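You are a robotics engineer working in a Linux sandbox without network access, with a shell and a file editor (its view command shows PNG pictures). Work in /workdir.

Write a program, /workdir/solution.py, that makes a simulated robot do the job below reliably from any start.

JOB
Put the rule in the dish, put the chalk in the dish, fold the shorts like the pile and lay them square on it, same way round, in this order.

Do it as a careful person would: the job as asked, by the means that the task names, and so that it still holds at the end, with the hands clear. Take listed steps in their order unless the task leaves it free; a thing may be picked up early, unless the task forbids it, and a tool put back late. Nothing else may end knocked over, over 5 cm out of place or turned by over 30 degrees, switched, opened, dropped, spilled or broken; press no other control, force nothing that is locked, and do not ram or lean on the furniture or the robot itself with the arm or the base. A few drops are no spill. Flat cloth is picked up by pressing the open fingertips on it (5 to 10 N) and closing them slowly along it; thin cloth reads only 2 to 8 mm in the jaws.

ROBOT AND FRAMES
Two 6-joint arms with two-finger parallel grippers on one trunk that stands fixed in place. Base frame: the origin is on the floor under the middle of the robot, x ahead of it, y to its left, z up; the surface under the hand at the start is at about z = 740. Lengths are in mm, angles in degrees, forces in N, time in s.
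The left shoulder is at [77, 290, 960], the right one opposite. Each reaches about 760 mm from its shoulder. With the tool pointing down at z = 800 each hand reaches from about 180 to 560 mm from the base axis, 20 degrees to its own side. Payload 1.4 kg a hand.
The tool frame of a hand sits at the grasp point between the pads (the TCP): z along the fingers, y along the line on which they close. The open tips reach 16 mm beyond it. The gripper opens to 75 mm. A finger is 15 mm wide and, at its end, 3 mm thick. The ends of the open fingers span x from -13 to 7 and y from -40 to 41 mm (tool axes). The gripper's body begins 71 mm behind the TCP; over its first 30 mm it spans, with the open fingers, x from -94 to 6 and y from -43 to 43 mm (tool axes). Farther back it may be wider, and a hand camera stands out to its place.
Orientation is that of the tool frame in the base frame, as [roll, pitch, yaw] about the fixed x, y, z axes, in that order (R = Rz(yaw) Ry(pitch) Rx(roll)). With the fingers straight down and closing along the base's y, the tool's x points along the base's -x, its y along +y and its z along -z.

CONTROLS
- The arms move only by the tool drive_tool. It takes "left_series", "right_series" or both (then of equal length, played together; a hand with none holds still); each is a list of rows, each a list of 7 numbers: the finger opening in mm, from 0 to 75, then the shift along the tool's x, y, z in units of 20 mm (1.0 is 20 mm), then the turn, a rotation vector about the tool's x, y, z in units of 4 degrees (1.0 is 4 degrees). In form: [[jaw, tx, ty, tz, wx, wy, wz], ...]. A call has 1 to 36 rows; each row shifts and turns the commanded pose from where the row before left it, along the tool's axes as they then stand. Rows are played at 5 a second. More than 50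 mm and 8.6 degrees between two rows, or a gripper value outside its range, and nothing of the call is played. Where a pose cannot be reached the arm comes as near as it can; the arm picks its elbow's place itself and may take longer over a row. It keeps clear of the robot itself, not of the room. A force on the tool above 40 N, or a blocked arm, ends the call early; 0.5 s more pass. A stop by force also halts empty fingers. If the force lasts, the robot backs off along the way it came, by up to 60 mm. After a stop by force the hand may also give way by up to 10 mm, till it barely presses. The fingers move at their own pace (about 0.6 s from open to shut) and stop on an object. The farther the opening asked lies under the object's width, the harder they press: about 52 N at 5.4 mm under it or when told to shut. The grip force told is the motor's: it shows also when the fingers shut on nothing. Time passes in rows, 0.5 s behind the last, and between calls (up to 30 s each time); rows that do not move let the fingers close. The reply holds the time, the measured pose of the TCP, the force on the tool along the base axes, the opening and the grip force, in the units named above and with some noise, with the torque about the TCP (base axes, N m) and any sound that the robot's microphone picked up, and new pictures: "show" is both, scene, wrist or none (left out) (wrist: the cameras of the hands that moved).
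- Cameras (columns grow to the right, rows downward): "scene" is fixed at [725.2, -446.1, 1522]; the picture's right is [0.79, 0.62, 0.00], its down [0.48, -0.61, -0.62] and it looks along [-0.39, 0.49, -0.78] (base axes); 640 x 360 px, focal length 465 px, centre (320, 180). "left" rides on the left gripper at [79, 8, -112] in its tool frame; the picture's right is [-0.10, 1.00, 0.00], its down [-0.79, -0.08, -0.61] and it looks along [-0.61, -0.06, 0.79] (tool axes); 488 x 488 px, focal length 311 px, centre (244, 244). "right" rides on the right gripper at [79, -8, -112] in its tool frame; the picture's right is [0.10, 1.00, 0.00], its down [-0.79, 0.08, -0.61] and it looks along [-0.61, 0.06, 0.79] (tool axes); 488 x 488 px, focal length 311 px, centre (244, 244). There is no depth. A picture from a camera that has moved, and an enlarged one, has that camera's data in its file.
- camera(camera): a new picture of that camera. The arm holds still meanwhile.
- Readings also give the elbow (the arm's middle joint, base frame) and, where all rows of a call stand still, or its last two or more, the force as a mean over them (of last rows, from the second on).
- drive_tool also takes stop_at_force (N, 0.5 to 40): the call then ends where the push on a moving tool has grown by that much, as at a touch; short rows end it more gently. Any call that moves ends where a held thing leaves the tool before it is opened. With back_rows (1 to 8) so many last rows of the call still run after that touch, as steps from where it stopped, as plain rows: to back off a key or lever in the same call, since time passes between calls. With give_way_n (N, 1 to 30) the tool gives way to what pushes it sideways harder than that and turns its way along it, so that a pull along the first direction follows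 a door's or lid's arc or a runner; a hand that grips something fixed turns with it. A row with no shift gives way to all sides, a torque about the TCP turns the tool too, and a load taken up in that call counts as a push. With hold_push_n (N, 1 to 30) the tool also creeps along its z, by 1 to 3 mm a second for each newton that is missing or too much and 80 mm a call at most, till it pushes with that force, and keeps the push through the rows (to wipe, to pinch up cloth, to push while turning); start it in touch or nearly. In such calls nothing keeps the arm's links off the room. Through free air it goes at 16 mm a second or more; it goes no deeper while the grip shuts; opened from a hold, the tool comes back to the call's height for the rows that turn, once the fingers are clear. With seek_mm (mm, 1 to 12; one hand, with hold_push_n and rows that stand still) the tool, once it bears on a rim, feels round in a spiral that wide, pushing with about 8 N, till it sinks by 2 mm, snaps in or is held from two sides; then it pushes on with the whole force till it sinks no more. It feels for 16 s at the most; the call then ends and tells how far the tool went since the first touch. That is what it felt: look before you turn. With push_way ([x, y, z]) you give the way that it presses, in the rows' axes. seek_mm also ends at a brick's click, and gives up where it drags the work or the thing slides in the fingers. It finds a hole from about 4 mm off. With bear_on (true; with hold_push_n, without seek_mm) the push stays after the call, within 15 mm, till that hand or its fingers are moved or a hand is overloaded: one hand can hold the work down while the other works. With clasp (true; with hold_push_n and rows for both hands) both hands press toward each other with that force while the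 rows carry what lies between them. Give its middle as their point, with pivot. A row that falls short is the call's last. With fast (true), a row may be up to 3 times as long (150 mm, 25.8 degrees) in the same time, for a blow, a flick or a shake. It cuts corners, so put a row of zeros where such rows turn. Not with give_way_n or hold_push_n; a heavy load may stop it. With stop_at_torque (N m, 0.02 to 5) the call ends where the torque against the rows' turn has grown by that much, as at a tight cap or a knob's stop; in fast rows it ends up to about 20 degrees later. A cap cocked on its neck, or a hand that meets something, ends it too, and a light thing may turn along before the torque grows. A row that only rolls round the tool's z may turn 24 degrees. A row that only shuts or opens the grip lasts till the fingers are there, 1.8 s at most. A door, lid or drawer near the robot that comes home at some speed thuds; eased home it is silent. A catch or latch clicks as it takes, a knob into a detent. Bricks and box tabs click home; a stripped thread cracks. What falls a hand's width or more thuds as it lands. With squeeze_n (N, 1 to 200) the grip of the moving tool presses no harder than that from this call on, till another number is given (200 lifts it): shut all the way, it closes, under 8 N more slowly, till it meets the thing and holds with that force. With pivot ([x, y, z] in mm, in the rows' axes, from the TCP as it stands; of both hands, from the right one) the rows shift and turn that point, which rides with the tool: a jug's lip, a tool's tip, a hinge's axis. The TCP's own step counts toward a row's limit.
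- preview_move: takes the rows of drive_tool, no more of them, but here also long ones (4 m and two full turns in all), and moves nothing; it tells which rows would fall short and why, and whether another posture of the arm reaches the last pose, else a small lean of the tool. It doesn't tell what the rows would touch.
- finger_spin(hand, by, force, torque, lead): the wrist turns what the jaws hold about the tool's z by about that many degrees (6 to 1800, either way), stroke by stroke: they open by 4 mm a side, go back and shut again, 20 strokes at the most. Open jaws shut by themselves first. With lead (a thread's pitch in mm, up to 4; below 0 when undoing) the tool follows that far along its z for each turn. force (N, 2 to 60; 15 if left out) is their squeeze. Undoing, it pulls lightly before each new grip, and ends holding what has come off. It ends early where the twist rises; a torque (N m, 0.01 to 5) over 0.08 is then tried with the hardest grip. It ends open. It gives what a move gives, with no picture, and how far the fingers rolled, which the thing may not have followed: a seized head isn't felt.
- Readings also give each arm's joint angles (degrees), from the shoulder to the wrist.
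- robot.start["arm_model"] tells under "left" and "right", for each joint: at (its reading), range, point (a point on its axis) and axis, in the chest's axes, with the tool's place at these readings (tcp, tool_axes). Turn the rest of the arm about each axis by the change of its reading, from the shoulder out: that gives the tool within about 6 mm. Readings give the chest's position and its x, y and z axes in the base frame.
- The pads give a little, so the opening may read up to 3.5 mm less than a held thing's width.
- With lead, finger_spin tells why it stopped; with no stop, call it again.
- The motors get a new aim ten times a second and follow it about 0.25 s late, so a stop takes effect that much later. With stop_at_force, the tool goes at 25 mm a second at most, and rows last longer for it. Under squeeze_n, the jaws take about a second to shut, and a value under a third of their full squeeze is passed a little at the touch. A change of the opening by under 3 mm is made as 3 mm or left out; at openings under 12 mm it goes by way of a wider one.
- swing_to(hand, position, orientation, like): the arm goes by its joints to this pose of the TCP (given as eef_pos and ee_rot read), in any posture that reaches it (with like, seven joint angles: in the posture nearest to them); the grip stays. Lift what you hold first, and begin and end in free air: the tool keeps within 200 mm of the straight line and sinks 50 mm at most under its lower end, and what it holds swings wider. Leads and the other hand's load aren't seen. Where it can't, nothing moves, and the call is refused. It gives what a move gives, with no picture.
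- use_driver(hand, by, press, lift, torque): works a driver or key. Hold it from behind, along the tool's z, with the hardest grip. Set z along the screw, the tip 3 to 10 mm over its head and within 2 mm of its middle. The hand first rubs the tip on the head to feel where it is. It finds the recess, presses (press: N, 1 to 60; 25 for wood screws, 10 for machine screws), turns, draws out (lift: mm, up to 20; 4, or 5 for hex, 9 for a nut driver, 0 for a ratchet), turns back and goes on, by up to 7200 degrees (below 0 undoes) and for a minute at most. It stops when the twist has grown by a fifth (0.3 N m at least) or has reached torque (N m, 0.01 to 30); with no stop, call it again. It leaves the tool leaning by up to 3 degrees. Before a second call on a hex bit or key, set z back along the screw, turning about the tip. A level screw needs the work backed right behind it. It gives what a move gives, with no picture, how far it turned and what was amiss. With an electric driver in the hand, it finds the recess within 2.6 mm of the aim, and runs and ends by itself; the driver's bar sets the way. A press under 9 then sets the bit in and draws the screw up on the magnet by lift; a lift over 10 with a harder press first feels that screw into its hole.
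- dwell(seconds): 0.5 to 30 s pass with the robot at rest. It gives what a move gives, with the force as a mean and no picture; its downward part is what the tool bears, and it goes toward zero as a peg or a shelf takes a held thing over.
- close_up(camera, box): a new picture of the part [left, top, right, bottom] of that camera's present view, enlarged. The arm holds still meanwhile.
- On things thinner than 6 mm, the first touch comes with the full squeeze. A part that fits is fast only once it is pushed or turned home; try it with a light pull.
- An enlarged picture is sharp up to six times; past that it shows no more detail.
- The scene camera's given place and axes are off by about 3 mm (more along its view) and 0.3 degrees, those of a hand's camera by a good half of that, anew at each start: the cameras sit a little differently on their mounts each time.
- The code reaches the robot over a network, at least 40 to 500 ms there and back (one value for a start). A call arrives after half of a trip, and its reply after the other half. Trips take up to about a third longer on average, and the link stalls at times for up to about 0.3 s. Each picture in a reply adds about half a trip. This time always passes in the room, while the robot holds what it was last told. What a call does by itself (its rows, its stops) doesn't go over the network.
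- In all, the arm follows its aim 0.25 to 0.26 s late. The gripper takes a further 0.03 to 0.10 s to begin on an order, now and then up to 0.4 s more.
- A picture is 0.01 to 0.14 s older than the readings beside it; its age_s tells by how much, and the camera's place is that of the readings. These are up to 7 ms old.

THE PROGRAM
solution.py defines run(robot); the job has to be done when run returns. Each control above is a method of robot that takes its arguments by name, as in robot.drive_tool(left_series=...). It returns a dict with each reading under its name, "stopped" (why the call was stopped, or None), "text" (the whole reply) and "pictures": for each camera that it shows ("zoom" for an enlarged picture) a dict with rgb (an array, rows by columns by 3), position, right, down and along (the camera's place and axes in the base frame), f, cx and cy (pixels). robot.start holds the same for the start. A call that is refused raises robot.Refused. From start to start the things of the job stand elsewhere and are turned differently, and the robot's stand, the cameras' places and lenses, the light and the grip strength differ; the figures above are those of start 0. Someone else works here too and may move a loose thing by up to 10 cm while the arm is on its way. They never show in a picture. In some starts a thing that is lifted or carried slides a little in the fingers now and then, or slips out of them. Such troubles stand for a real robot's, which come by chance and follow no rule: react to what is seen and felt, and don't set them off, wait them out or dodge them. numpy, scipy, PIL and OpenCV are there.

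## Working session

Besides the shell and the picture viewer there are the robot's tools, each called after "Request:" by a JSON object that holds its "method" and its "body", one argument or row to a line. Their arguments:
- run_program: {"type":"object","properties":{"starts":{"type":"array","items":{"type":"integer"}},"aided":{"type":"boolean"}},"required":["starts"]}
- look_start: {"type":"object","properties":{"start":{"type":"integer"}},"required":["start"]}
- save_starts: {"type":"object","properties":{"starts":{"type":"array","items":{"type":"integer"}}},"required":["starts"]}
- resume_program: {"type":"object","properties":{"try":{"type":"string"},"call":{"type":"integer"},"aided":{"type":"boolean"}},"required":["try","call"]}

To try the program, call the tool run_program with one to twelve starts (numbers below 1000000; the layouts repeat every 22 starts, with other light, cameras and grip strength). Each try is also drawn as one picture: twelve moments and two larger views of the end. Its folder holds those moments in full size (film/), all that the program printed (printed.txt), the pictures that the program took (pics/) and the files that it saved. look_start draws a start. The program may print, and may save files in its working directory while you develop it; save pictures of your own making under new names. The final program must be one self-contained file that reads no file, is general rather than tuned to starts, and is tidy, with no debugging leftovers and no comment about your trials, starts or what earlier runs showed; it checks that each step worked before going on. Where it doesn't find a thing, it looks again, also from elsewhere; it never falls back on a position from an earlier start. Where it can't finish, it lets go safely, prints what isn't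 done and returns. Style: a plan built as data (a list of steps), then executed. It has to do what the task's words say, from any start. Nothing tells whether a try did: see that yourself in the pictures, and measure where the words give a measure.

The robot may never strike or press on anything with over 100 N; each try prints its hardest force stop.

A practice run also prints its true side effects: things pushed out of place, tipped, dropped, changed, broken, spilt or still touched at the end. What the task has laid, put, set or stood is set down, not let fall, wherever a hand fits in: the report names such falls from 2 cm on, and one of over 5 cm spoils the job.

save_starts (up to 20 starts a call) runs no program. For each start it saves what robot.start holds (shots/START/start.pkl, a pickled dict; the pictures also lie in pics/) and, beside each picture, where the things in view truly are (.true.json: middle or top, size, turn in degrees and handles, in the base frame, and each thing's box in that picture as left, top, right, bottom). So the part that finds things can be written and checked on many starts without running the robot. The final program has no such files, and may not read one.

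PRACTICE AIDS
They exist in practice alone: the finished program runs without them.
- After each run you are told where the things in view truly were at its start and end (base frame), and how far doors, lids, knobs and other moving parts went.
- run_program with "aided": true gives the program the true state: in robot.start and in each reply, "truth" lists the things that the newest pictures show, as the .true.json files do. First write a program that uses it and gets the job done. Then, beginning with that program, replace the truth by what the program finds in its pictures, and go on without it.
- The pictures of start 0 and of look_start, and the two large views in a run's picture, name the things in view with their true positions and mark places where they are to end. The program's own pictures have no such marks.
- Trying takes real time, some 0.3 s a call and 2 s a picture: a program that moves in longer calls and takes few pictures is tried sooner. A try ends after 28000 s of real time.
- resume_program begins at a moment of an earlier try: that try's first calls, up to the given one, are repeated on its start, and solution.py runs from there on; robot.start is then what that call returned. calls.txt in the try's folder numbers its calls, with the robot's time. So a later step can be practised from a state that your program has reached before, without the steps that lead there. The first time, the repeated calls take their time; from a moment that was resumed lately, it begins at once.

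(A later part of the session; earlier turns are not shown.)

```bash
cd /workdir && wc -l src/*.py && cat src/a_head.py src/b_arm.py
```

```text
  133 src/a_head.py
  174 src/b_arm.py
  259 src/c_vision.py
  114 src/d_hands.py
  204 src/e_things.py
  225 src/f_cloth.py
  156 src/g_pile.py
   44 src/h_plan.py
 1309 total
"""Puts the rule and the chalk in the dish, folds the shorts like the pile and lays them on it.

Lengths are in mm. Angles of hands and things are in degrees, joint angles in radians. All
poses are true poses in the base frame: the arms' joint offsets are found first, from pictures.
"""
from collections import namedtuple
from itertools import product

import cv2
import numpy as np
from scipy.ndimage import binary_fill_holes, gaussian_filter1d
from scipy.optimize import least_squares, minimize
from scipy.spatial import cKDTree
from scipy.spatial.transform import Rotation

TABLE = 740.                   # height of the table top
WORKSPACE = np.array([[120., -1100.], [960., 520.]])
PLATE = (180., 885.)           # the robot's mounting plate, with a margin: below this x and this z
FINGER = 16.                   # how far the fingertips reach beyond the TCP
UP = np.array([0., 0., 1.])
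SIDES = ('left', 'right')

Pose = namedtuple('Pose', 'tip axes jaw')
Thing = namedtuple('Thing', 'name hues dimmest length width height')

RULE = Thing('rule', (38, 62), .15, 125., 16., 22.)
CHALK = Thing('chalk', (200, 245), .15, 75., 22., 22.)
DISH = Thing('dish', (0, 34), .28, 170., 120., 28.)      # dimmer orange is only its reflection on the robot
CLOTH_HUES = (62, 125)
DISH_FLOOR = 4.                # above the table
GRIP_HEIGHT = 6.               # of the fingertips above a small thing's foot
FINGER_SWEEP = (20., 36.)      # the room that the open fingers need to each side, along and across a small thing
FINGER_ROOM = 34.              # that a finger needs between the shorts and the dish
TOW_ROOM = 500.                # that a tow needs between the spine of the shorts and that of the pile
TOW_REACH = 695.               # how far from its foot an arm can hold cloth with the hand leaning out
TRAILER_LENGTH = 195.          # towed shorts follow the grip like a trailer of this length,
TRAILER_SKEW = 8.              # which runs straight when pulled by this much off their diagonal,
TRAILER_CLIMB = -6.2           # and turns by this much as it climbs the pile
TOW_AIMS = {640: (-1, -2, -1.5),    # shift and turn from the pile's frame that make up for the give of the cloth,
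            680: (-5, 6, -1.2)}     # by how far from the arm's foot the tow ends
TOW_WARP = .25                 # for each degree of their widest swing, the shorts trail this much farther behind
HEM_CLEARANCE = -45.           # the grip crosses the pile's spine this near its end, so the hems miss that corner
EDGE_BITE = dict(left=41, right=44)      # cloth between the open fingers; more of it rolls up as they close
FOLDING_PLACE = (445, -28), -5     # with the crotch here and so turned, both hands reach both sides of the fold
CARRY_HEIGHT = 44.             # by which a small thing is lifted

# Poses in free air, as fingertip x, y, z and yaw, pitch, roll. The survey's bend each joint both ways.
PARKED = dict(left=(290, 300, 1000, 0, 12, 0), right=(270, -600, 980, -50, 12, 0))
SURVEY = dict(
    left=[(290, 30, 1040, 25, -35, -45), (260, 10, 1070, 50, -15, -30), (290, -40, 1070, -65, 25, 30),
          (310, 20, 840, -50, 40, -30), (430, -40, 920, -145, -35, 35), (560, 70, 870, -115, 30, 40),
          (450, 110, 1060, -130, 5, 25), (300, 250, 990, -95, 30, 25)],
    right=[(280, -360, 950, -10, 0, 20), (260, -20, 880, -5, 5, -15), (250, -160, 940, 110, -35, -35),
           (520, -210, 870, 90, 5, 0), (410, -380, 940, 90, -25, -25), (510, -380, 1060, 95, 10, -30),
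           (500, -220, 980, -80, 0, 15), (350, -260, 960, -115, -20, 40)])


class Failed(Exception):
    """A step that cannot be finished."""


# ---------------------------------------------------------------- geometry

def wrap(angle, full=360.):
    return (angle + full / 2) % full - full / 2


def heading(vector):
    return np.degrees(np.arctan2(vector[1], vector[0]))


def norm(vectors):
    return np.linalg.norm(vectors, axis=-1)


def raised(points, z):
    """Points of the plan at height z."""
    points = np.asarray(points, float)
    return np.concatenate([points, np.broadcast_to(z, points.shape[:-1])[..., None]], -1)


def tool_axes(yaw, pitch=0., roll=0.):
    """Fingers down and closing across yaw; pitch leans the tips along yaw, roll to its left."""
    angles = np.stack(np.broadcast_arrays(yaw, roll, np.negative(pitch)), -1)
    return Rotation.from_euler('ZXY', angles, degrees=True).as_matrix() @ np.diag([-1., 1., -1.])


def backed(pose, back=0., up=0., jaw=None):
    """A pose drawn back along the fingers and raised."""
    return Pose(pose.tip - back * pose.axes[:, 2] + up * UP, pose.axes, jaw)


def shifted(pose, shift, up=0.):
    """A pose moved along the table and raised."""
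    return pose._replace(tip=pose.tip + raised(shift, up))


def chain(screws, amounts):
    """The rigid motion (turn, shift) of a chain of joints, and where its screws then lie."""
    turn, shift, moved = np.eye(3), np.zeros(3), []
    for screw, amount in zip(screws, amounts):
        axis, slide = screw[:3], screw[3:]
        moved.append(np.r_[turn @ axis, turn @ slide + np.cross(shift, turn @ axis)])
        step = Rotation.from_rotvec(axis * amount).as_matrix()
        shift = shift + turn @ ((np.eye(3) - step) @ np.cross(axis, slide) if axis.any() else slide * amount)
        turn = turn @ step
    return turn, shift, np.array(moved)


def free_screws(centre):
    """Three slides and three turns about a point."""
    return np.block([[np.zeros((3, 3)), np.eye(3)], [np.eye(3), np.cross(centre, np.eye(3))]])


class Frame:
    """A place and a direction on the table: u runs along the direction, v to its left."""

    def __init__(self, origin, angle):
        self.origin, self.angle = np.array(origin, float), float(angle)
        self.u = np.array([np.cos(np.radians(angle)), np.sin(np.radians(angle))])
        self.v = np.array([-self.u[1], self.u[0]])
        self.axes = np.array([self.u, self.v])

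    def world(self, points):
        return self.origin + np.asarray(points, float) @ self.axes

    def local(self, points):
        return (np.asarray(points, float)[..., :2] - self.origin) @ self.axes.T

    def moved(self, u=0., v=0., turn=0.):
        return Frame(self.world([u, v]), self.angle + turn)


# ---------------------------------------------------------------- arms

class Arm:
    """Kinematics and state of one arm.

    Its error is what the readings leave out: a shift and turn of its foot, an offset of each
    joint, and a shift and turn of its camera. The joints also sag under the hand's weight.
    """

    spread = np.r_[7, 4, 2, np.radians([.4, 1.2, .6, .1, 1.2, .3, 2, 1.7, 2]), [1.5] * 3, np.radians([.2] * 3)]
    jitter = np.r_[[.8] * 3, np.radians([.12] * 3)]
    softness = np.radians([0, .23, -.32, .96, .79, 1.74]) / 300      # per mm of lever
    camera, gaze = np.array([79., 0., -128.]), np.array([-.39, 0., .92])      # from the tips, tool axes
    hull = np.array([[106, y, -138] for y in (-25, 25)] + [[-44, y, -216] for y in (-45, 45)]
                    + [[x, y, -87] for x in (-94, 6) for y in (-43, 43)], float)

    def __init__(self, start, side):
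        model = start['arm_model'][side]
        real = norm(model['axis']) > .5
        chest = UP * round(start['chest position'][2])
        axis = np.array(model['axis'])[real]
        axis /= norm(axis)[:, None]
        point = np.array(model['point'])[real] + chest
        self.side, self.error = side, np.zeros(18)
        self.limits = np.radians(model['range'])[real]
        self.foot, self.screws = free_screws(point[0]), np.c_[axis, np.cross(point, axis)]
        self.home_joints = np.radians(model['at'])[real]
        self.home_axes = Rotation.from_matrix(np.transpose(model['tool_axes'])).as_matrix()
        self.home_tip = model['tcp'] + chest + FINGER * self.home_axes[:, 2]

        wrist = point[5] + axis[5] * (axis[5] @ (point[4] - point[5]))
        self.wrist = self.home_axes.T @ (wrist - self.home_tip)
        self.base, self.knots = point[0, :2], point[1:4]
        self.shoulder = norm(point[1, :2] - self.base), point[1, 2]
        self.links = norm(np.diff([point[1], point[2], point[3], wrist], axis=0))
        fingers = self.home_axes[:, 2]
        self.senses = np.sign([axis[0, 2], 1, 1, 1, axis[4] @ np.cross(fingers, axis[1]), axis[5] @ fingers])
        self.zeros = np.zeros(6)
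        self.zeros = self.home_joints - self.inverse(self.home_tip, self.home_axes)[0]
        self.read(start)
        self.command = self.joints

    def read(self, reply):
        axes = Rotation.from_euler('xyz', reply[self.side + '_ee_rot'], degrees=True).as_matrix()
        self.joints = self.inverse(reply[self.side + '_eef_pos'] + FINGER * axes[:, 2], axes)[0]
        self.width = reply[self.side + '_gripper_width']

    def forward(self, joints):
        turn, shift, _ = chain(self.screws, joints - self.home_joints)
        return turn @ self.home_tip + shift, turn @ self.home_axes

    def inverse(self, tip, axes):
        """Joint angles for (stacked) poses, and how many mm of stretch the arm has left."""
        wrist = tip + axes @ self.wrist
        swivel = np.arctan2(wrist[..., 1] - self.base[1], wrist[..., 0] - self.base[0])
        out = np.stack([np.cos(swivel), np.sin(swivel), 0 * swivel], -1)
        fingers = axes[..., 2]
        pitch = np.arctan2((fingers * out).sum(-1), -fingers[..., 2])
        swing = np.arcsin(np.clip((fingers * np.cross(UP, out)).sum(-1), -1, 1))
        hinge = out * np.cos(pitch)[..., None] + UP * np.sin(pitch)[..., None]
        roll = np.arctan2((axes[..., 1] * hinge).sum(-1), -(axes[..., 0] * hinge).sum(-1))
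        upper, fore, hand = self.links
        ahead = norm(wrist[..., :2] - self.base) - self.shoulder[0] - hand * np.sin(pitch)
        above = wrist[..., 2] - self.shoulder[1] + hand * np.cos(pitch)
        span = np.hypot(ahead, above)
        elbow = np.arccos(np.clip((span ** 2 - upper ** 2 - fore ** 2) / (2 * upper * fore), -1, 1))
        lean = np.arctan2(ahead, above) - np.arctan2(fore * np.sin(elbow), upper + fore * np.cos(elbow))
        joints = np.stack([swivel, lean, elbow, np.pi - pitch - lean - elbow, swing, roll], -1)
        return wrap(joints * self.senses + self.zeros, 2 * np.pi), upper + fore - span

    def solve(self, tip, axes):
        """The readings at which the hand truly has this pose, and the room (mm or degrees) to a limit."""
        turn, shift, _ = chain(self.foot, self.error[:6])
        joints, stretch = self.inverse((tip - shift) @ turn, turn.T @ axes)
        joints = joints - self.error[6:12]
        room = np.degrees(np.minimum(joints - self.limits[:, 0], self.limits[:, 1] - joints))
        return joints, np.minimum(room.min(-1), stretch)

    def sag(self, joints):
        turn, shift, screws = chain(self.screws, joints - self.home_joints)
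        return -self.softness * (np.cross(screws[:, :3], turn @ self.home_tip + shift) + screws[:, 3:])[:, 2]

    def true(self, joints):
        """The pose that the hand truly has at these readings."""
        turn, shift, _ = chain(self.foot, self.error[:6])
        tip, axes = self.forward(joints + self.error[6:12] + self.sag(joints))
        return Pose(turn @ tip + shift, turn @ axes, None)

    def rebase(self, shift):
        """Notes that the commanded pose lies elsewhere than was thought."""
        tip, axes = self.forward(self.command)
        self.command = self.inverse(tip + shift, axes)[0]

    def camera_chain(self, place):
        """The screws through which the error moves the camera as it now stands, and their sag."""
        turn, _, screws = chain(self.screws, self.joints - self.home_joints)
        axes = (turn @ self.home_axes).T
        mount = np.block([[np.zeros((3, 3)), axes], [axes, np.cross(place, axes)]])
        return np.r_[self.foot, screws, mount], np.r_[np.zeros(6), self.sag(self.joints), np.zeros(6)]

    def lean(self, tip, yaw, pitch=0., roll=0., level=1., room=8., floor=TABLE + 18):
        """The pitch and roll nearest to the given ones with which the hand gets to tip, or None.

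        level is how much more the roll counts than the pitch; the hand's body stays above floor.
        """
        pitches, rolls = (grid.ravel() for grid in np.meshgrid(pitch + np.arange(-60, 61, 2.),
                                                               roll + np.arange(-60, 61, 2.)))
        axes = tool_axes(yaw, pitches, rolls)
        x, _, z = (tip + self.hull @ axes.transpose(0, 2, 1)).T
        fits = (self.solve(tip, axes)[1] > room) & (z > np.where(x < PLATE[0], PLATE[1], floor)).all(0)
        strain = np.maximum(25 - self.inverse(tip, axes)[1], 0)      # a straight arm misreads its forces
        best = np.where(fits, (pitches - pitch) ** 2 + level * (rolls - roll) ** 2 + strain ** 2 / 2, np.inf).argmin()
        return (pitches[best], rolls[best]) if fits.any() else None

    def reach(self, tip, yaw, pitch=0., roll=0., jaw=None, short=0, **terms):
        """A pose at tip that leans as nearly as asked. If need be, it stays short of tip by up to that much."""
        inward = raised(Frame(self.base, heading(self.base - tip[:2])).u, 0)
        for by in range(0, short + 1, 5):
            lean = self.lean(tip + by * inward, yaw, pitch, roll, **terms)
            if lean:
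                return Pose(tip + by * inward, tool_axes(yaw, *lean), jaw)
        raise Failed(f'the {self.side} hand cannot reach {tip.round()}')

    def aim(self, target, place, other):
        """A pose in free air, clear of the other arm, whose camera looks at target from near place, or None."""
        yaws, pitches, rolls, scales = (grid.ravel() for grid in np.meshgrid(
            np.arange(-180, 180, 10.), np.arange(-45, 46, 7.5), np.arange(-45, 46, 7.5), [.8, 1., 1.25, 1.6]))
        axes = tool_axes(yaws, pitches, rolls)
        cameras = target - axes @ self.gaze * (norm(place - target) * scales)[:, None]
        tips = cameras - axes @ self.camera
        joints, room = self.solve(tips, axes)
        parts = np.stack([tips, cameras, tips + axes @ self.wrist])
        free = ((room > 12) & (parts[..., 2] > TABLE + 120).all(0) & (parts[..., 0] > PLATE[0] + 30).all(0)
                & (cKDTree(other.balls()[:, :3]).query(parts)[0] > 170).all(0))
        best = np.where(free, norm(cameras - place) + 12 * norm(joints - self.joints), np.inf).argmin()
        return Pose(tips[best], axes[best], 75.) if free.any() else None

    def balls(self):
        """Spheres (x, y, z, radius) that roughly cover the arm as it now stands."""
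        knots = [turn @ point + shift for count, point in enumerate(self.knots, 1)
                 for turn, shift, _ in [chain(self.screws[:count], self.joints - self.home_joints)]]
        tip, axes = self.forward(self.joints)
        knots += [tip + axes @ self.wrist, tip + axes @ [-44, 0, -150]]
        limbs = raised(np.linspace(knots[:-1], knots[1:], 9).reshape(-1, 3), 48.)
        back = np.tile(np.linspace(0, 110, 16), 2)
        radii, signs = 5 + .2 * back, np.repeat([1, -1], 16)
        fingers = np.c_[-.08 * back, signs * (self.width / 2 + radii - 4), -back, radii]
        hand = np.r_[fingers, [[-12, y, -105, 30] for y in range(-45, 46, 15)]]
        return np.r_[limbs, np.c_[tip + hand[:, :3] @ axes.T, hand[:, 3]]]

    def between(self, first, last, count, by_joints):
        """The joint readings along a way in count equal parts, both ends included."""
        parts = np.linspace(0, 1, count + 1)[:, None]
        if by_joints:
            way = self.solve(*first[:2])[0] * (1 - parts) + self.solve(*last[:2])[0] * parts
        else:
            turn = Rotation.from_matrix(first.axes.T @ last.axes).as_rotvec()
            axes = first.axes @ Rotation.from_rotvec(turn * parts).as_matrix()
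            way = self.solve(first.tip * (1 - parts) + last.tip * parts, axes)[0]
        way = way - self.sag(way[0]) * (1 - parts) - self.sag(way[-1]) * parts
        return np.clip(way, self.limits[:, 0] + .02, self.limits[:, 1] - .02)

    def steps(self, way):
        """The shifts (mm) and turns (degrees) of the TCP, in its own axes, along joint readings."""
        tips, axes = map(np.array, zip(*map(self.forward, way)))
        shifts = np.einsum('nji,nj->ni', axes[:-1], np.diff(tips - FINGER * axes[..., 2], axis=0))
        return shifts, Rotation.from_matrix(axes[:-1].transpose(0, 2, 1) @ axes[1:]).as_rotvec(degrees=True)

    def count(self, first, last, step, by_joints):
        """How many rows of at most step mm a way takes."""
        shifts, turns = self.steps(self.between(first, last, 12, by_joints))
        return int(12 * max(norm(shifts).max() / step, norm(turns).max() / 7)) + 1
```

```bash
cd /workdir && cat src/e_things.py src/h_plan.py
```

```text
# ---------------------------------------------------------------- looking the table over

class Job:
    """The hands, and what is known of the table."""

    def __init__(self, robot):
        self.hands = Hands(robot)
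        self.places = {}      # last seen frame of each small thing
        self.in_dish = []     # those that have been put in the dish
        self.snags = []       # where the fingers met something else than they were to take
        self.shorts = None    # their shape
        self.frame = None     # where they lie
        self.grips = {}       # where the hands are to take them
        self.pile = None


def look_at_corners(hands, outline, inset=110):
    sights = []
    for side, sign in zip(SIDES, (1, -1)):
        for ahead in (-1, 1):
            corner = raised(outline[(outline @ [ahead, sign]).argmax()], TABLE)
            sights += hands.look_at(side, corner, [-inset * ahead, -inset * sign, 330])
        hands.park(side)
    return sights


def survey(job):
    """Looks the table over from many postures, which also tells how far the arms' readings are off."""
    hands = job.hands
    hands.park(*SIDES)
    sights = hands.look('scene', *SIDES)
    for side in SIDES:
        for view in SURVEY[side]:
            hands.travel(**{side: Pose(np.array(view[:3]), tool_axes(*view[3:]), 75)})
            sights += hands.look(side)
        hands.park(side)
    calibrate(sights)
    for inset in (110, 200):
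        outline = next(iter(patches(sights)), None)
        if outline is None:
            raise Failed('no cloth is to be seen')
        sights += look_at_corners(hands, outline, inset)
        tree = cKDTree(patches(sights)[0])
        calibrate(sights, lambda points: tree.query(points)[0] < 15, (12, 8, 5, 5))
        job.shorts = Shorts(patches(sights)[0])
        if job.shorts.lie_open:
            job.frame = job.shorts.frame
            for thing in (RULE, CHALK, DISH):
                job.places[thing] = spot(sights, thing)
            return
    raise Failed('the shorts do not lie open and flat with their legs toward the robot')


# ---------------------------------------------------------------- rule and chalk

Hold = namedtuple('Hold', 'pitch along crowding')


def spot(sights, thing, z=TABLE):
    """Where the nearest of the sights that show a thing whole has it, or None."""
    seen = [(norm(raised(frame.origin, z) - sight.place) / sight.focal, frame)
            for sight in sights for frame in [sight.box(thing, z)] if frame]
    return min(seen, key=lambda pair: pair[0])[1] if seen else None


def find(job, *things):
    """Looks for things with the empty left hand where they were last seen, then with the scene camera too all over."""
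    found = {}
    for thing in things:
        last = job.places[thing]
        targets = [(last.origin, [])] if last else []
        targets += [((x, y), ['scene']) for y in (200, -50) for x in (330, 600)]
        views = list(product(targets, ([-80, 0, 330], [60, -130, 330])))
        while thing not in found:
            if not views:
                raise Failed(f'the {thing.name} is not to be seen')
            (target, cameras), offset = views.pop(0)
            sights = job.hands.look_at('left', raised(target, TABLE), offset) + job.hands.look(*cameras)
            found.update({other: frame for other in things for frame in [spot(sights, other)] if frame})
    job.places.update(found)


def border(job, thing):
    """Points all round a thing, where it was last seen."""
    corners = np.array([[1, 1], [1, -1], [-1, -1], [-1, 1]]) * [thing.length / 2, thing.width / 2]
    return job.places[thing].world(np.linspace(corners, np.roll(corners, 1, 0), 40).reshape(-1, 2))


def within_dish(job, thing):
    """A thing's border in the frame of the dish, or None if it does not lie within it."""
    points = job.places[DISH].local(border(job, thing))
    return points if (np.abs(points) < [DISH.length / 2 + 5, DISH.width / 2 + 3]).all() else None


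def grasp(arm, frame, z, alongs, pitch=0., obstacles=np.zeros((0, 2))):
    """The least leaning pose whose fingers close across frame, clear of obstacles, and how it holds what is there."""
    choices = []
    for way in (frame, frame.moved(turn=180)):
        for along in alongs:
            tip = raised(way.world([along, 0]), z)
            lean = arm.lean(tip, way.angle, pitch, level=3., floor=z + 20)
            if lean:
                pose = Pose(tip, tool_axes(way.angle, *lean), None)
                twist = np.degrees(arm.solve(tip, pose.axes)[0][5])
                fingers = way.moved(along - lean[0] / 5)
                crowding = (FINGER_SWEEP - np.abs(fingers.local(obstacles))).min(1).max(initial=0)
                cost = (lean[0] - pitch) ** 2 + 3 * lean[1] ** 2 + 2 * along ** 2 + (twist / 8) ** 2
                choices.append((cost + 300 * crowding ** 2, pose, Hold(lean[0], along, crowding)))
    if not choices:
        raise Failed(f'the left hand cannot reach {frame.origin.round()}')
    return min(choices, key=lambda choice: choice[0])[1:]


def pick_up(job, thing):
    """Closes in on a thing under the hand's eye and lifts it. Tells how it is held, or None."""
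    hands, arm = job.hands, job.hands.arms['left']
    alongs = np.linspace(-1, 1, 7) * (thing.length / 2 - 12)
    floor = TABLE + (0 if within_dish(job, thing) is None else DISH_FLOOR)
    obstacles = np.vstack([border(job, other) for other, place in job.places.items() if place and other != thing]
                          + job.snags)
    for _ in range(4):
        aimed = job.places[thing]
        pose, hold = grasp(arm, aimed, floor + GRIP_HEIGHT, alongs, obstacles=obstacles)
        tilt = abs(pose.axes[2, 1])
        hands.travel(left=backed(pose, 60, 60, 75))
        hands.move(dict(left=[backed(pose, 20, 20 + 40 * tilt)]), rest=2)
        sight = hands.look('left')[0]
        job.places[thing] = sight.box(thing, floor) or aimed
        if norm(job.places[thing].origin - aimed.origin) < 12:
            break
    if not sight.shows(thing, job.places[thing]) or (floor > TABLE and hold.crowding > 5):
        return None
    opening = thing.width + 28 - 12 * tilt
    pose = Pose(pose.tip + raised(job.places[thing].origin - aimed.origin, 0), pose.axes, opening)
    hands.settle(left=backed(pose, 0, 24 + tilt * opening / 2, opening))
    if not hands.move(dict(left=[backed(pose, 0, tilt * opening / 3)]), 10., stop_at_force=25):
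        hands.grip('left', 0, 7, squeeze_n=30)
        if thing.width - 5 < arm.width < max(thing.width, thing.height) + 1.5:
            stopped = hands.move(dict(left=[backed(hands.aimed('left'), 0, CARRY_HEIGHT)]), 15.)
            return hold if not stopped and hands.holds('left', 10) else None
    job.snags.append(pose.tip[:2])
    return None


def lower_into_dish(job, thing, side, hold):
    """Carries the held thing low over the table and lowers it lengthwise into one side of the dish."""
    hands, arm = job.hands, job.hands.arms['left']
    start = hands.aimed('left')
    for _ in range(3):
        dish = job.places[DISH]
        outward_by = np.clip(PLATE[0] + DISH.length / 2 - dish.origin[0], 0, (DISH.length - thing.length) / 2 - 10)
        place = dish.moved(outward_by, side * DISH.width / 5.2)
        pose, placing = grasp(arm, place, TABLE + DISH_FLOOR + GRIP_HEIGHT, [hold.along], hold.pitch)
        dip = abs(np.sin(np.radians(hold.pitch - placing.pitch))) * (thing.length / 2 + abs(hold.along))
        stopped = hands.move(dict(left=[backed(pose, 0, CARRY_HEIGHT + dip)]), 22., by_joints=True, rest=2)
        if stopped or not hands.holds('left', 10):
            return
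        if hands.look('left')[0].agrees(DISH, dish):
            job.places[thing] = place
            hands.settle(12., left=backed(pose, 0, 14 + dip))
            if dip > 4:
                # Held lightly, a slanting thing swivels flat in the fingers as its low end meets the dish.
                hands.move(dict(left=[backed(pose, 0, 3)]), 6., squeeze_n=6)
            return
        if hands.move(dict(left=[start]), 22., by_joints=True):
            return
        watched = hands.look_at('right', raised(dish.origin, TABLE), [40, -280, 330]) + hands.look('scene', 'left')
        job.places[DISH] = spot(watched, DISH) or dish
        hands.park('right')


def put_in_dish(job, thing, leave_room):
    """Puts a thing in the dish, clear of what is there. With leave_room, it has to end in one half of it.

    What slips out of the fingers is sought and set down anew, even from within the dish if they fit in there.
    """
    hands, dropped = job.hands, False
    for _ in range(9):
        find(job, DISH, thing, *job.in_dish)
        points = within_dish(job, thing)
        if points is not None and not dropped and not (leave_room and points[:, 1].min() < 0 < points[:, 1].max()):
            job.in_dish.append(thing)
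            return
        taken = sum(job.places[DISH].local(job.places[other].origin)[1] for other in job.in_dish)
        hold = pick_up(job, thing)
        if hold:
            lower_into_dish(job, thing, -1 if taken >= 0 else 1, hold)
        dropped = hold and not hands.holds('left', 10)
        if hands.holds('left', 10):
            hands.touch('left', 4)
        hands.grip('left', max(hands.jaws['left'], thing.width + 12))
        hands.withdraw('left')
    raise Failed(f'the {thing.name} does not get into the dish')


def check_dish(job):
    """Makes sure that what was put in the dish still lies there."""
    find(job, DISH, *job.in_dish)
    job.hands.park('left')
    for thing in job.in_dish:
        if within_dish(job, thing) is None:
            raise Failed(f'the {thing.name} is no longer in the dish')


# ---------------------------------------------------------------- the plan

Step = namedtuple('Step', 'words action arguments', defaults=[()])

PLAN = [
    Step('look the table over', survey),
    Step('put the rule in the dish', put_in_dish, (RULE, True)),
    Step('put the chalk in the dish', put_in_dish, (CHALK, False)),
    Step('make room at the side of the shorts', make_room),
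    Step('fold the shorts lengthwise', fold_lengthwise),
    Step('check that fold', locate_halved),
    Step('measure the pile', measure_pile),
    Step('make way for the tow', make_way),
    Step('fold the shorts across', fold_across),
    Step('check that fold', locate_folded),
    Step('lay the shorts on the pile', lay_on_pile),
    Step('check the pile', check_pile),
    Step('check the dish', check_dish),
]


def let_go(hands):
    """Sets down whatever is held, and takes the hands away."""
    for side in SIDES:
        try:
            if hands.holds(side):
                hands.touch(side, 4)
                hands.grip(side, min(hands.arms[side].width + 25, 75))
            if hands.pose(side).tip[2] < TABLE + 120:
                hands.withdraw(side)
        except (Failed, hands.robot.Refused) as trouble:
            print(f'The {side} hand is not clear: {trouble}')


def run(robot):
    job = Job(robot)
    for index, step in enumerate(PLAN):
        try:
            step.action(job, *step.arguments)
        except (Failed, robot.Refused) as trouble:
            print(f'Stopped, because {trouble}. Not done: ' + '; '.join(step.words for step in PLAN[index:]) + '.')
            let_go(job.hands)
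            return
    print('The job is done.')
```

```bash
cd /workdir && cat src/c_vision.py src/d_hands.py
```

```text
# ---------------------------------------------------------------- pictures

Rim = namedtuple('Rim', 'points normals slopes blur')


class FixedCamera:
    """The scene camera: its error is a small shift and turn."""

    spread = np.r_[[3.] * 3, np.radians([.3] * 3)]
    jitter = spread / 100

    def __init__(self):
        self.error = np.zeros(6)

    def camera_chain(self, place):
        return free_screws(place), np.zeros(6)


class Sight:
    """A picture, sorted into cloth, bare table and bright colours, with its camera's true place."""

    def __init__(self, picture, holder, balls):
        self.holder, self.slack = holder, np.zeros(6)
        self.focal, self.centre = picture['f'], np.array([picture['cx'], picture['cy']])
        self.read_place = np.array(picture['position'])
        self.read_axes = np.c_[picture['right'], picture['down'], picture['along']]
        screws, self.sag = holder.camera_chain(self.read_place)
        self.screws = np.r_[screws, free_screws(self.read_place)]
        self.correct()

        image = cv2.GaussianBlur(picture['rgb'].astype(np.float32), (0, 0), .9)
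        pale = image.min(-1)
        white = np.median(image[pale >= np.percentile(pale, 94)], axis=0)
        if white.min() < .8 * white.max():
            white = np.full(3, 210, np.float32)
        self.hue, self.saturation, self.value = cv2.split(cv2.cvtColor(image / white, cv2.COLOR_RGB2HSV))
        self.cloth = self.coloured(CLOTH_HUES, .16, .08) & (self.saturation < .7)
        robot = np.zeros(pale.shape, np.uint8)
        for (right, down, depth), radius in zip((balls[:, :3] - self.read_place) @ self.read_axes, balls[:, 3]):
            if depth > radius:
                middle = self.centre + self.focal * np.array([right, down]) / depth
                cv2.circle(robot, middle.astype(int).tolist(), int(self.focal * radius / depth), 1, -1)
        self.bare = (self.saturation < .2) & (self.value > .36) & ~self.coloured(CLOTH_HUES, .06) & (robot == 0)

    def correct(self):
        turn, shift, _ = chain(self.screws, np.r_[self.holder.error + self.sag, self.slack])
        self.place, self.axes = turn @ self.read_place + shift, turn @ self.read_axes

    def coloured(self, hues, saturation, value=.15):
        mask = (self.hue >= hues[0]) & (self.hue < hues[1]) & (self.saturation > saturation) & (self.value > value)
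        return cv2.morphologyEx(mask.astype(np.uint8), cv2.MORPH_OPEN, np.ones((3, 3))) > 0

    def mask(self, thing):
        """The pixels of a thing. The rule is glossy: a pale patch amid the dish is a glare on it."""
        mask = self.coloured(thing.hues, .42, thing.dimmest)
        if thing == RULE:
            amid = binary_fill_holes(self.coloured((0, RULE.hues[1]), .42))
            mask |= amid & (self.value > .7) & (self.saturation <= .42) & ((self.hue > 36) | (self.saturation < .2))
        return cv2.morphologyEx(mask.astype(np.uint8), cv2.MORPH_CLOSE, np.ones((5, 5))) > 0

    def ground(self, pixels, z):
        """Where the rays through these pixels meet the level z."""
        rays = raised((pixels + .5 - self.centre) / self.focal, 1.) @ self.axes.T
        return self.place[:2] + rays[..., :2] * (z - self.place[2]) / np.minimum(rays[..., 2:], -.01)

    def pixels(self, points):
        seen = (points - self.place) @ self.axes
        return self.centre - .5 + self.focal * seen[..., :2] / np.maximum(seen[..., 2:], 1.)

    @staticmethod
    def at(mask, pixels):
        column, row = np.moveaxis(np.round(pixels).astype(int), -1, 0)
        inside = (row >= 0) & (row < mask.shape[0]) & (column >= 0) & (column < mask.shape[1])
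        return inside & mask[row * inside, column * inside]

    def rim(self, z, doubt=2.5, radius=3.):
        """Where cloth borders on the bare table, for rounded edges at height z, give or take doubt."""
        pixels, outward = [np.zeros((0, 2))], [np.zeros((0, 2))]
        for contour in cv2.findContours(self.cloth.astype(np.uint8), cv2.RETR_LIST, cv2.CHAIN_APPROX_NONE)[0]:
            if len(contour) > 60:
                line = gaussian_filter1d(contour[:, 0].astype(float), 2.5, axis=0, mode='wrap')
                normal = (np.roll(line, -2, 0) - np.roll(line, 2, 0))[:, ::-1] * [-1, 1]
                normal /= norm(normal)[:, None] + 1e-9
                clear = self.at(self.bare, line + 4 * normal) | self.at(self.bare, line + 7 * normal)
                pixels.append((line + .5 * normal)[clear][::3])
                outward.append(normal[clear][::3])
        pixels, outward = np.vstack(pixels), np.vstack(outward)
        points = self.ground(pixels, z)
        normals = (self.ground(pixels + outward[:, ::-1] * [-1, 1], z) - points)[:, ::-1] * [-1, 1]
        normals /= norm(normals)[:, None] + 1e-9
        grain = ((self.ground(pixels + outward, z) - points) * normals).sum(1)
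        normals *= np.sign(grain)[:, None]
        slopes = ((points - self.place[:2]) * normals).sum(1) / (self.place[2] - z)
        points = points - normals * (radius * (np.hypot(1, slopes) - 1))[:, None]
        blur = np.sqrt(1 + (.6 * grain) ** 2 + (doubt * slopes) ** 2)
        good = (np.abs(slopes) < 2.5) & (np.abs(grain) < 6)
        return Rim(points[good], normals[good], slopes[good], blur[good])

    def box(self, thing, z=TABLE):
        """The frame of a thing that stands at height z, if the picture shows all of it."""
        contours = cv2.findContours(self.mask(thing).astype(np.uint8), cv2.RETR_EXTERNAL, cv2.CHAIN_APPROX_SIMPLE)[0]
        parts = sorted(contours, key=cv2.contourArea, reverse=True)[:3]
        for contour in parts + [np.vstack(parts[:count]) for count in range(2, len(parts) + 1)]:
            hull = cv2.convexHull(contour)[:, 0]
            low, high = (self.ground(hull, level).astype(np.float32) for level in (z, z + thing.height))
            area, shared = cv2.intersectConvexConvex(low, high)
            if area > 0:
                middle, (length, width), angle = cv2.minAreaRect(shared)
                if length < width:
                    length, width, angle = width, length, angle + 90
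                frame = Frame(middle, wrap(angle, 180))
                if shared[:, 0, 0].min() < PLATE[0] - 10 and .75 * thing.length < length < thing.length:
                    frame, length = frame.moved(u=(length - thing.length) / 2), thing.length    # end under the plate
                if (-14 < length - thing.length < 10 and abs(width - thing.width) < 9
                        and (WORKSPACE[0] < middle).all() and (middle < WORKSPACE[1]).all()):
                    return frame
        return None

    def shows(self, thing, frame):
        """Whether the thing's colour is seen along much of the place where it is thought to lie."""
        line = frame.world(np.linspace([-thing.length / 2, 0], [thing.length / 2, 0], 20))
        return self.at(self.mask(thing), self.pixels(raised(line, TABLE + thing.height * .7))).mean() > .55

    def agrees(self, thing, frame):
        """Whether the picture shows no bare table where the thing is thought to stand, and it nowhere else."""
        half = np.array([thing.length, thing.width]) / 2
        inner = frame.world(np.mgrid[-1:1:15j, -1:1:15j].reshape(2, -1).T * (half - 8))
        pixels = np.argwhere(self.mask(thing))[::7, ::-1]
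        beyond = np.min([(np.abs(frame.local(self.ground(pixels, z))) - half).max(1)
                         for z in (TABLE, TABLE + thing.height / 2, TABLE + thing.height)], axis=0)
        bare = self.at(self.bare & ~self.mask(RULE), self.pixels(raised(inner, TABLE + thing.height)))
        return len(pixels) > 50 and ((beyond > 9) & (beyond < 120)).mean() < .02 and bare.mean() < .03


def pairs(rim, points, normals, gate):
    """For each point of a rim, the nearest given point that faces the same way, and whether it is near."""
    distance, nearest = cKDTree(np.c_[points, normals * gate * 1.5]).query(np.c_[rim.points, rim.normals * gate * 1.5])
    return nearest, distance < gate + 6


def calibrate(sights, within=None, gates=(50, 40, 30, 20, 12, 8, 5, 5)):
    """Finds the errors of arms and scene camera that make all sights agree on the cloth's outline."""
    holders = list(dict.fromkeys(sight.holder for sight in sights))
    parts = [holder.error for holder in holders] + [sight.slack for sight in sights]
    spread = np.concatenate([holder.spread for holder in holders] + [sight.holder.jitter for sight in sights])
    columns = np.split(np.arange(len(spread)), np.cumsum([len(part) for part in parts])[:-1])
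    for gate in gates:
        views = []
        for index, sight in enumerate(sights):
            rim = sight.rim(TABLE + 4)
            if within is not None:
                rim = Rim(*(part[within(rim.points)] for part in rim))
            if len(rim.points) > 10:
                plane = raised(rim.normals, rim.slopes)
                own = np.r_[columns[holders.index(sight.holder)], columns[len(holders) + index]]
                effects = np.zeros((len(plane), len(spread)))
                effects[:, own] = np.c_[np.cross(raised(rim.points, TABLE + 4), plane), plane] @ sight.screws.T
                views.append((rim, effects))
        matrix, pull = np.diag(spread ** -2), -np.concatenate(parts) / spread ** 2
        for index, (rim, effects) in enumerate(views):
            for other, other_effects in views[:index]:
                nearest, near = pairs(rim, other.points, other.normals, gate)
                misses = ((rim.points - other.points[nearest]) * rim.normals).sum(1)
                noise = rim.blur ** 2 + other.blur[nearest] ** 2
                weights = near / (noise + misses ** 2 * noise / (noise + gate ** 2 / 9)) / (3 * len(views))
                rows = effects - other_effects[nearest]
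                matrix += rows.T @ (rows * weights[:, None])
                pull -= rows.T @ (misses * weights)
        change = np.linalg.solve(matrix, pull)
        for part, own in zip(parts, columns):
            part += change[own]
        for sight in sights:
            sight.correct()


def patches(sights, z=TABLE + 4, cell=2.):
    """The outlines of the patches of cloth that the sights show at height z, the largest first."""
    plan = np.stack(np.meshgrid(*(np.arange(low, high, cell) for low, high in WORKSPACE.T)), -1)
    points, votes = raised(plan, z), 0.
    for sight in sights:
        pixels = sight.pixels(points)
        sharpness = (sight.focal * (sight.place[2] - z) / norm(points - sight.place) ** 2) ** 2
        votes += sharpness * (sight.at(sight.cloth, pixels) * 1. - sight.at(sight.bare, pixels))
    mask = cv2.morphologyEx((votes > 0).astype(np.uint8), cv2.MORPH_OPEN, np.ones((5, 5)))
    contours = sorted(cv2.findContours(mask, cv2.RETR_EXTERNAL, cv2.CHAIN_APPROX_NONE)[0], key=cv2.contourArea)
    return [WORKSPACE[0] + cell * gaussian_filter1d(contour[:, 0].astype(float), 1.5, axis=0, mode='wrap')
            for contour in contours[::-1] if cv2.contourArea(contour) * cell ** 2 > 15000]


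def outward(outline):
    """The outward normals of a closed outline."""
    normals = (np.roll(outline, -3, 0) - np.roll(outline, 3, 0))[:, ::-1] * [-1, 1]
    return normals / norm(normals)[:, None] * np.sign((normals * (outline - outline.mean(0))).sum())


def straight(first, last):
    """The points of a straight edge and its normals, which point to its left."""
    points = np.linspace(first, last, int(norm(np.subtract(last, first)) / 2) + 2)
    return points, np.tile(Frame(first, heading(points[1] - points[0])).v, (len(points), 1))


def track(sights, frame, edges, z, doubt=2.5, rise=1., least_slope=-3., first_gate=40., trust=(40., 40., 10.)):
    """Moves a frame till its edges (points, normals) lie on the rims of cloth that the sights show.

    The edges lie at height z, all of them give or take rise, each one give or take doubt.
    trust is how far the frame's u, v and angle may be off beforehand.
    Returns the frame, how unsure these three still are, and the edges' height.
    """
    points, normals = (np.vstack(part) for part in zip(*edges))
    rim = Rim(*(np.concatenate(part) for part in zip(*(sight.rim(z, doubt) for sight in sights))))
    rim = Rim(*(part[rim.slopes > least_slope] for part in rim))
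    moved, prior = np.zeros(4), np.diag(np.r_[trust, rise] ** -2.)
    for gate in np.geomspace(first_gate, 5, 9):
        seen = rim._replace(points=frame.local(rim.points - moved[3] * rim.slopes[:, None] * rim.normals),
                            normals=rim.normals @ frame.axes.T)
        nearest, near = pairs(seen, points, normals, gate)
        on, facing = points[nearest], normals[nearest]
        misses = ((seen.points - on) * facing).sum(1)
        weights = near / (rim.blur ** 2 + misses ** 2 * rim.blur ** 2 / (rim.blur ** 2 + gate ** 2 / 9)) / 10
        rows = np.c_[facing, np.radians(on[:, 0] * facing[:, 1] - on[:, 1] * facing[:, 0]), rim.slopes]
        unsure = np.linalg.inv(prior + rows.T @ (rows * weights[:, None]))
        change = unsure @ (rows.T @ (misses * weights) - prior @ moved)
        frame, moved = frame.moved(*change[:3]), moved + change
    return frame, np.sqrt(np.diag(unsure))[:3], z + moved[3]


class Shorts:
    """The shape of shorts that lie open, in a frame at the crotch with u toward the waist."""

    def __init__(self, outline):
        tree, middle = cKDTree(outline), outline.mean(0)

        def lopsided(guess):
            frame = Frame(middle, guess[0]).moved(v=guess[1])
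            return np.minimum(tree.query(frame.world(frame.local(outline[::4]) * [1, -1]))[0], 20).mean()

        first = min(((angle, 0.) for angle in range(-90, 90, 3)), key=lopsided)
        fit = minimize(lopsided, first, method='Nelder-Mead', options=dict(initial_simplex=first + 3 * np.eye(3, 2)))
        frame = Frame(middle, fit.x[0]).moved(v=fit.x[1])
        local = frame.local(outline)
        self.frame = frame.moved(u=local[np.abs(local[:, 1]) < 4, 0].min())
        self.points = self.frame.local(outline)
        self.normals = outward(self.points)
        self.waist = np.median(self.points[(self.normals[:, 0] > .9) & (np.abs(self.points[:, 1]) < 150), 0])
        self.width = np.abs(self.points[:, 1]).max()
        seam = self.points[(self.normals[:, 1] > .6) & (self.points[:, 1] > self.width / 2)]
        self.seam = seam[np.argsort(seam[:, 0])]
        self.hem = self.seam[0, 0]
        self.lie_open = fit.fun < 6 and self.hem < -80 and abs(self.frame.angle) < 35

    def side(self, u):
        """How far the left side seam lies from the middle line."""
        return np.interp(u, *self.seam.T)

    def right_half(self):
        keep = self.points[:, 1] < -110
        return self.points[keep], self.normals[keep]


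# ---------------------------------------------------------------- moving

class Hands:
    """Moves both arms in true poses and takes pictures."""

    def __init__(self, robot):
        self.robot, self.scene = robot, FixedCamera()
        self.arms = {side: Arm(robot.start, side) for side in SIDES}
        self.jaws = {side: 75. for side in SIDES}

    def pose(self, side):
        return self.arms[side].true(self.arms[side].joints)

    def aimed(self, side):
        """The pose that a hand was last told to take."""
        return self.arms[side].true(self.arms[side].command)

    def holds(self, side, least=1.):
        return self.jaws[side] == 0 and self.arms[side].width > least

    def look(self, *cameras):
        balls = np.vstack([arm.balls() for arm in self.arms.values()])
        return [Sight(self.robot.camera(camera=name)['pictures'][name], self.arms.get(name, self.scene), balls)
                for name in cameras]

    def look_at(self, side, target, offset):
        """Takes a picture of target from about that far off, if the hand can get there."""
        pose = self.arms[side].aim(target, target + offset, self.arms[SIDES[side == 'left']])
        if pose is None:
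            return []
        self.travel(**{side: pose})
        return self.look(side)

    def play(self, rows, **options):
        """Plays rows of any number. Tells why they stopped early, if so."""
        for first in range(0, len(next(iter(rows.values()))), 36):
            reply = self.robot.drive_tool(**{side + '_series': series[first:first + 36]
                                             for side, series in rows.items()}, **options)
            for arm in self.arms.values():
                arm.read(reply)
            if reply['stopped']:
                break
        for arm in map(self.arms.get, rows):
            if reply['stopped'] or 'out of reach' in reply['text'] and np.abs(arm.joints - arm.command).max() > .07:
                arm.command = arm.joints
            elif 'hold_push_n' in options:
                arm.rebase(UP * (arm.forward(arm.joints)[0] - arm.forward(arm.command)[0]))
        return reply['stopped']

    def move(self, keys, step=30., by_joints=False, rest=0, **options):
        """Drives the hands through their lists of key poses, in step, then lets them rest for some rows."""
        keys = {side: [self.aimed(side), *poses] for side, poses in keys.items()}
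        counts = np.max([[self.arms[side].count(first, last, step, by_joints) for first, last in zip(poses, poses[1:])]
                         for side, poses in keys.items()], axis=0)
        rows = {}
        for side, poses in keys.items():
            arm, way, jaws = self.arms[side], [self.arms[side].command], []
            for first, last, count in zip(poses, poses[1:], counts):
                self.jaws[side] = self.jaws[side] if last.jaw is None else float(last.jaw)
                way += list(arm.between(first, last, count, by_joints)[1:])
                jaws += [self.jaws[side]] * count
            shifts, turns = arm.steps(way + way[-1:] * rest)
            rows[side] = np.c_[jaws + jaws[-1:] * rest, shifts / 20, turns / 4].tolist()
            arm.command = way[-1]
        return self.play(rows, **options)

    def travel(self, **goals):
        """Swings the hands through free air. Pressing may have left their commands lower than was thought."""
        for side in goals:
            sunk = self.aimed(side).tip[2] - self.pose(side).tip[2]
            if sunk > 9:
                self.arms[side].rebase(-sunk * UP)
        if self.move({side: [goal] for side, goal in goals.items()}, 38., by_joints=True):
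            raise Failed('a hand was stopped on its way')

    def settle(self, step=30., **goals):
        """Goes straight to poses in free air, and makes up for what the soft joints stay behind."""
        for _ in range(3):
            stopped = self.move({side: [goal] for side, goal in goals.items()}, step, rest=3)
            misses = {side: self.pose(side).tip - goal.tip for side, goal in goals.items()}
            if stopped or max(map(norm, misses.values())) < 4.5:
                return stopped
            for side, miss in misses.items():
                self.arms[side].rebase(.6 * miss)

    def grip(self, side, jaw, rows=4, **options):
        self.jaws[side] = float(jaw)
        return self.play({side: [[self.jaws[side]] + [0.] * 6] * rows}, **options)

    def pressing(self, side, force):
        """The options of a call in which the hand presses down with this force."""
        return dict(hold_push_n=force, push_way=(-self.pose(side).axes[2]).tolist())

    def touch(self, side, force):
        """Lets the hand sink until it bears on something. The lighter the push, the slower it sinks."""
        for _ in range(9):
            height = self.pose(side).tip[2]
            self.grip(side, self.jaws[side], 3 if force > 5 else 9, **self.pressing(side, force))
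            if height - self.pose(side).tip[2] < 4:
                return
        raise Failed(f'the {side} hand finds nothing under it')

    def withdraw(self, *sides):
        """Draws open hands back along their fingers, and up."""
        for _ in range(2):
            if not self.move({side: [backed(self.aimed(side), 40, 15), backed(self.aimed(side), 60, 70)]
                              for side in sides}):
                return
        raise Failed('a hand does not come clear')

    def park(self, *sides):
        self.travel(**{side: Pose(np.array(PARKED[side][:3]), tool_axes(*PARKED[side][3:]), 75) for side in sides})
```

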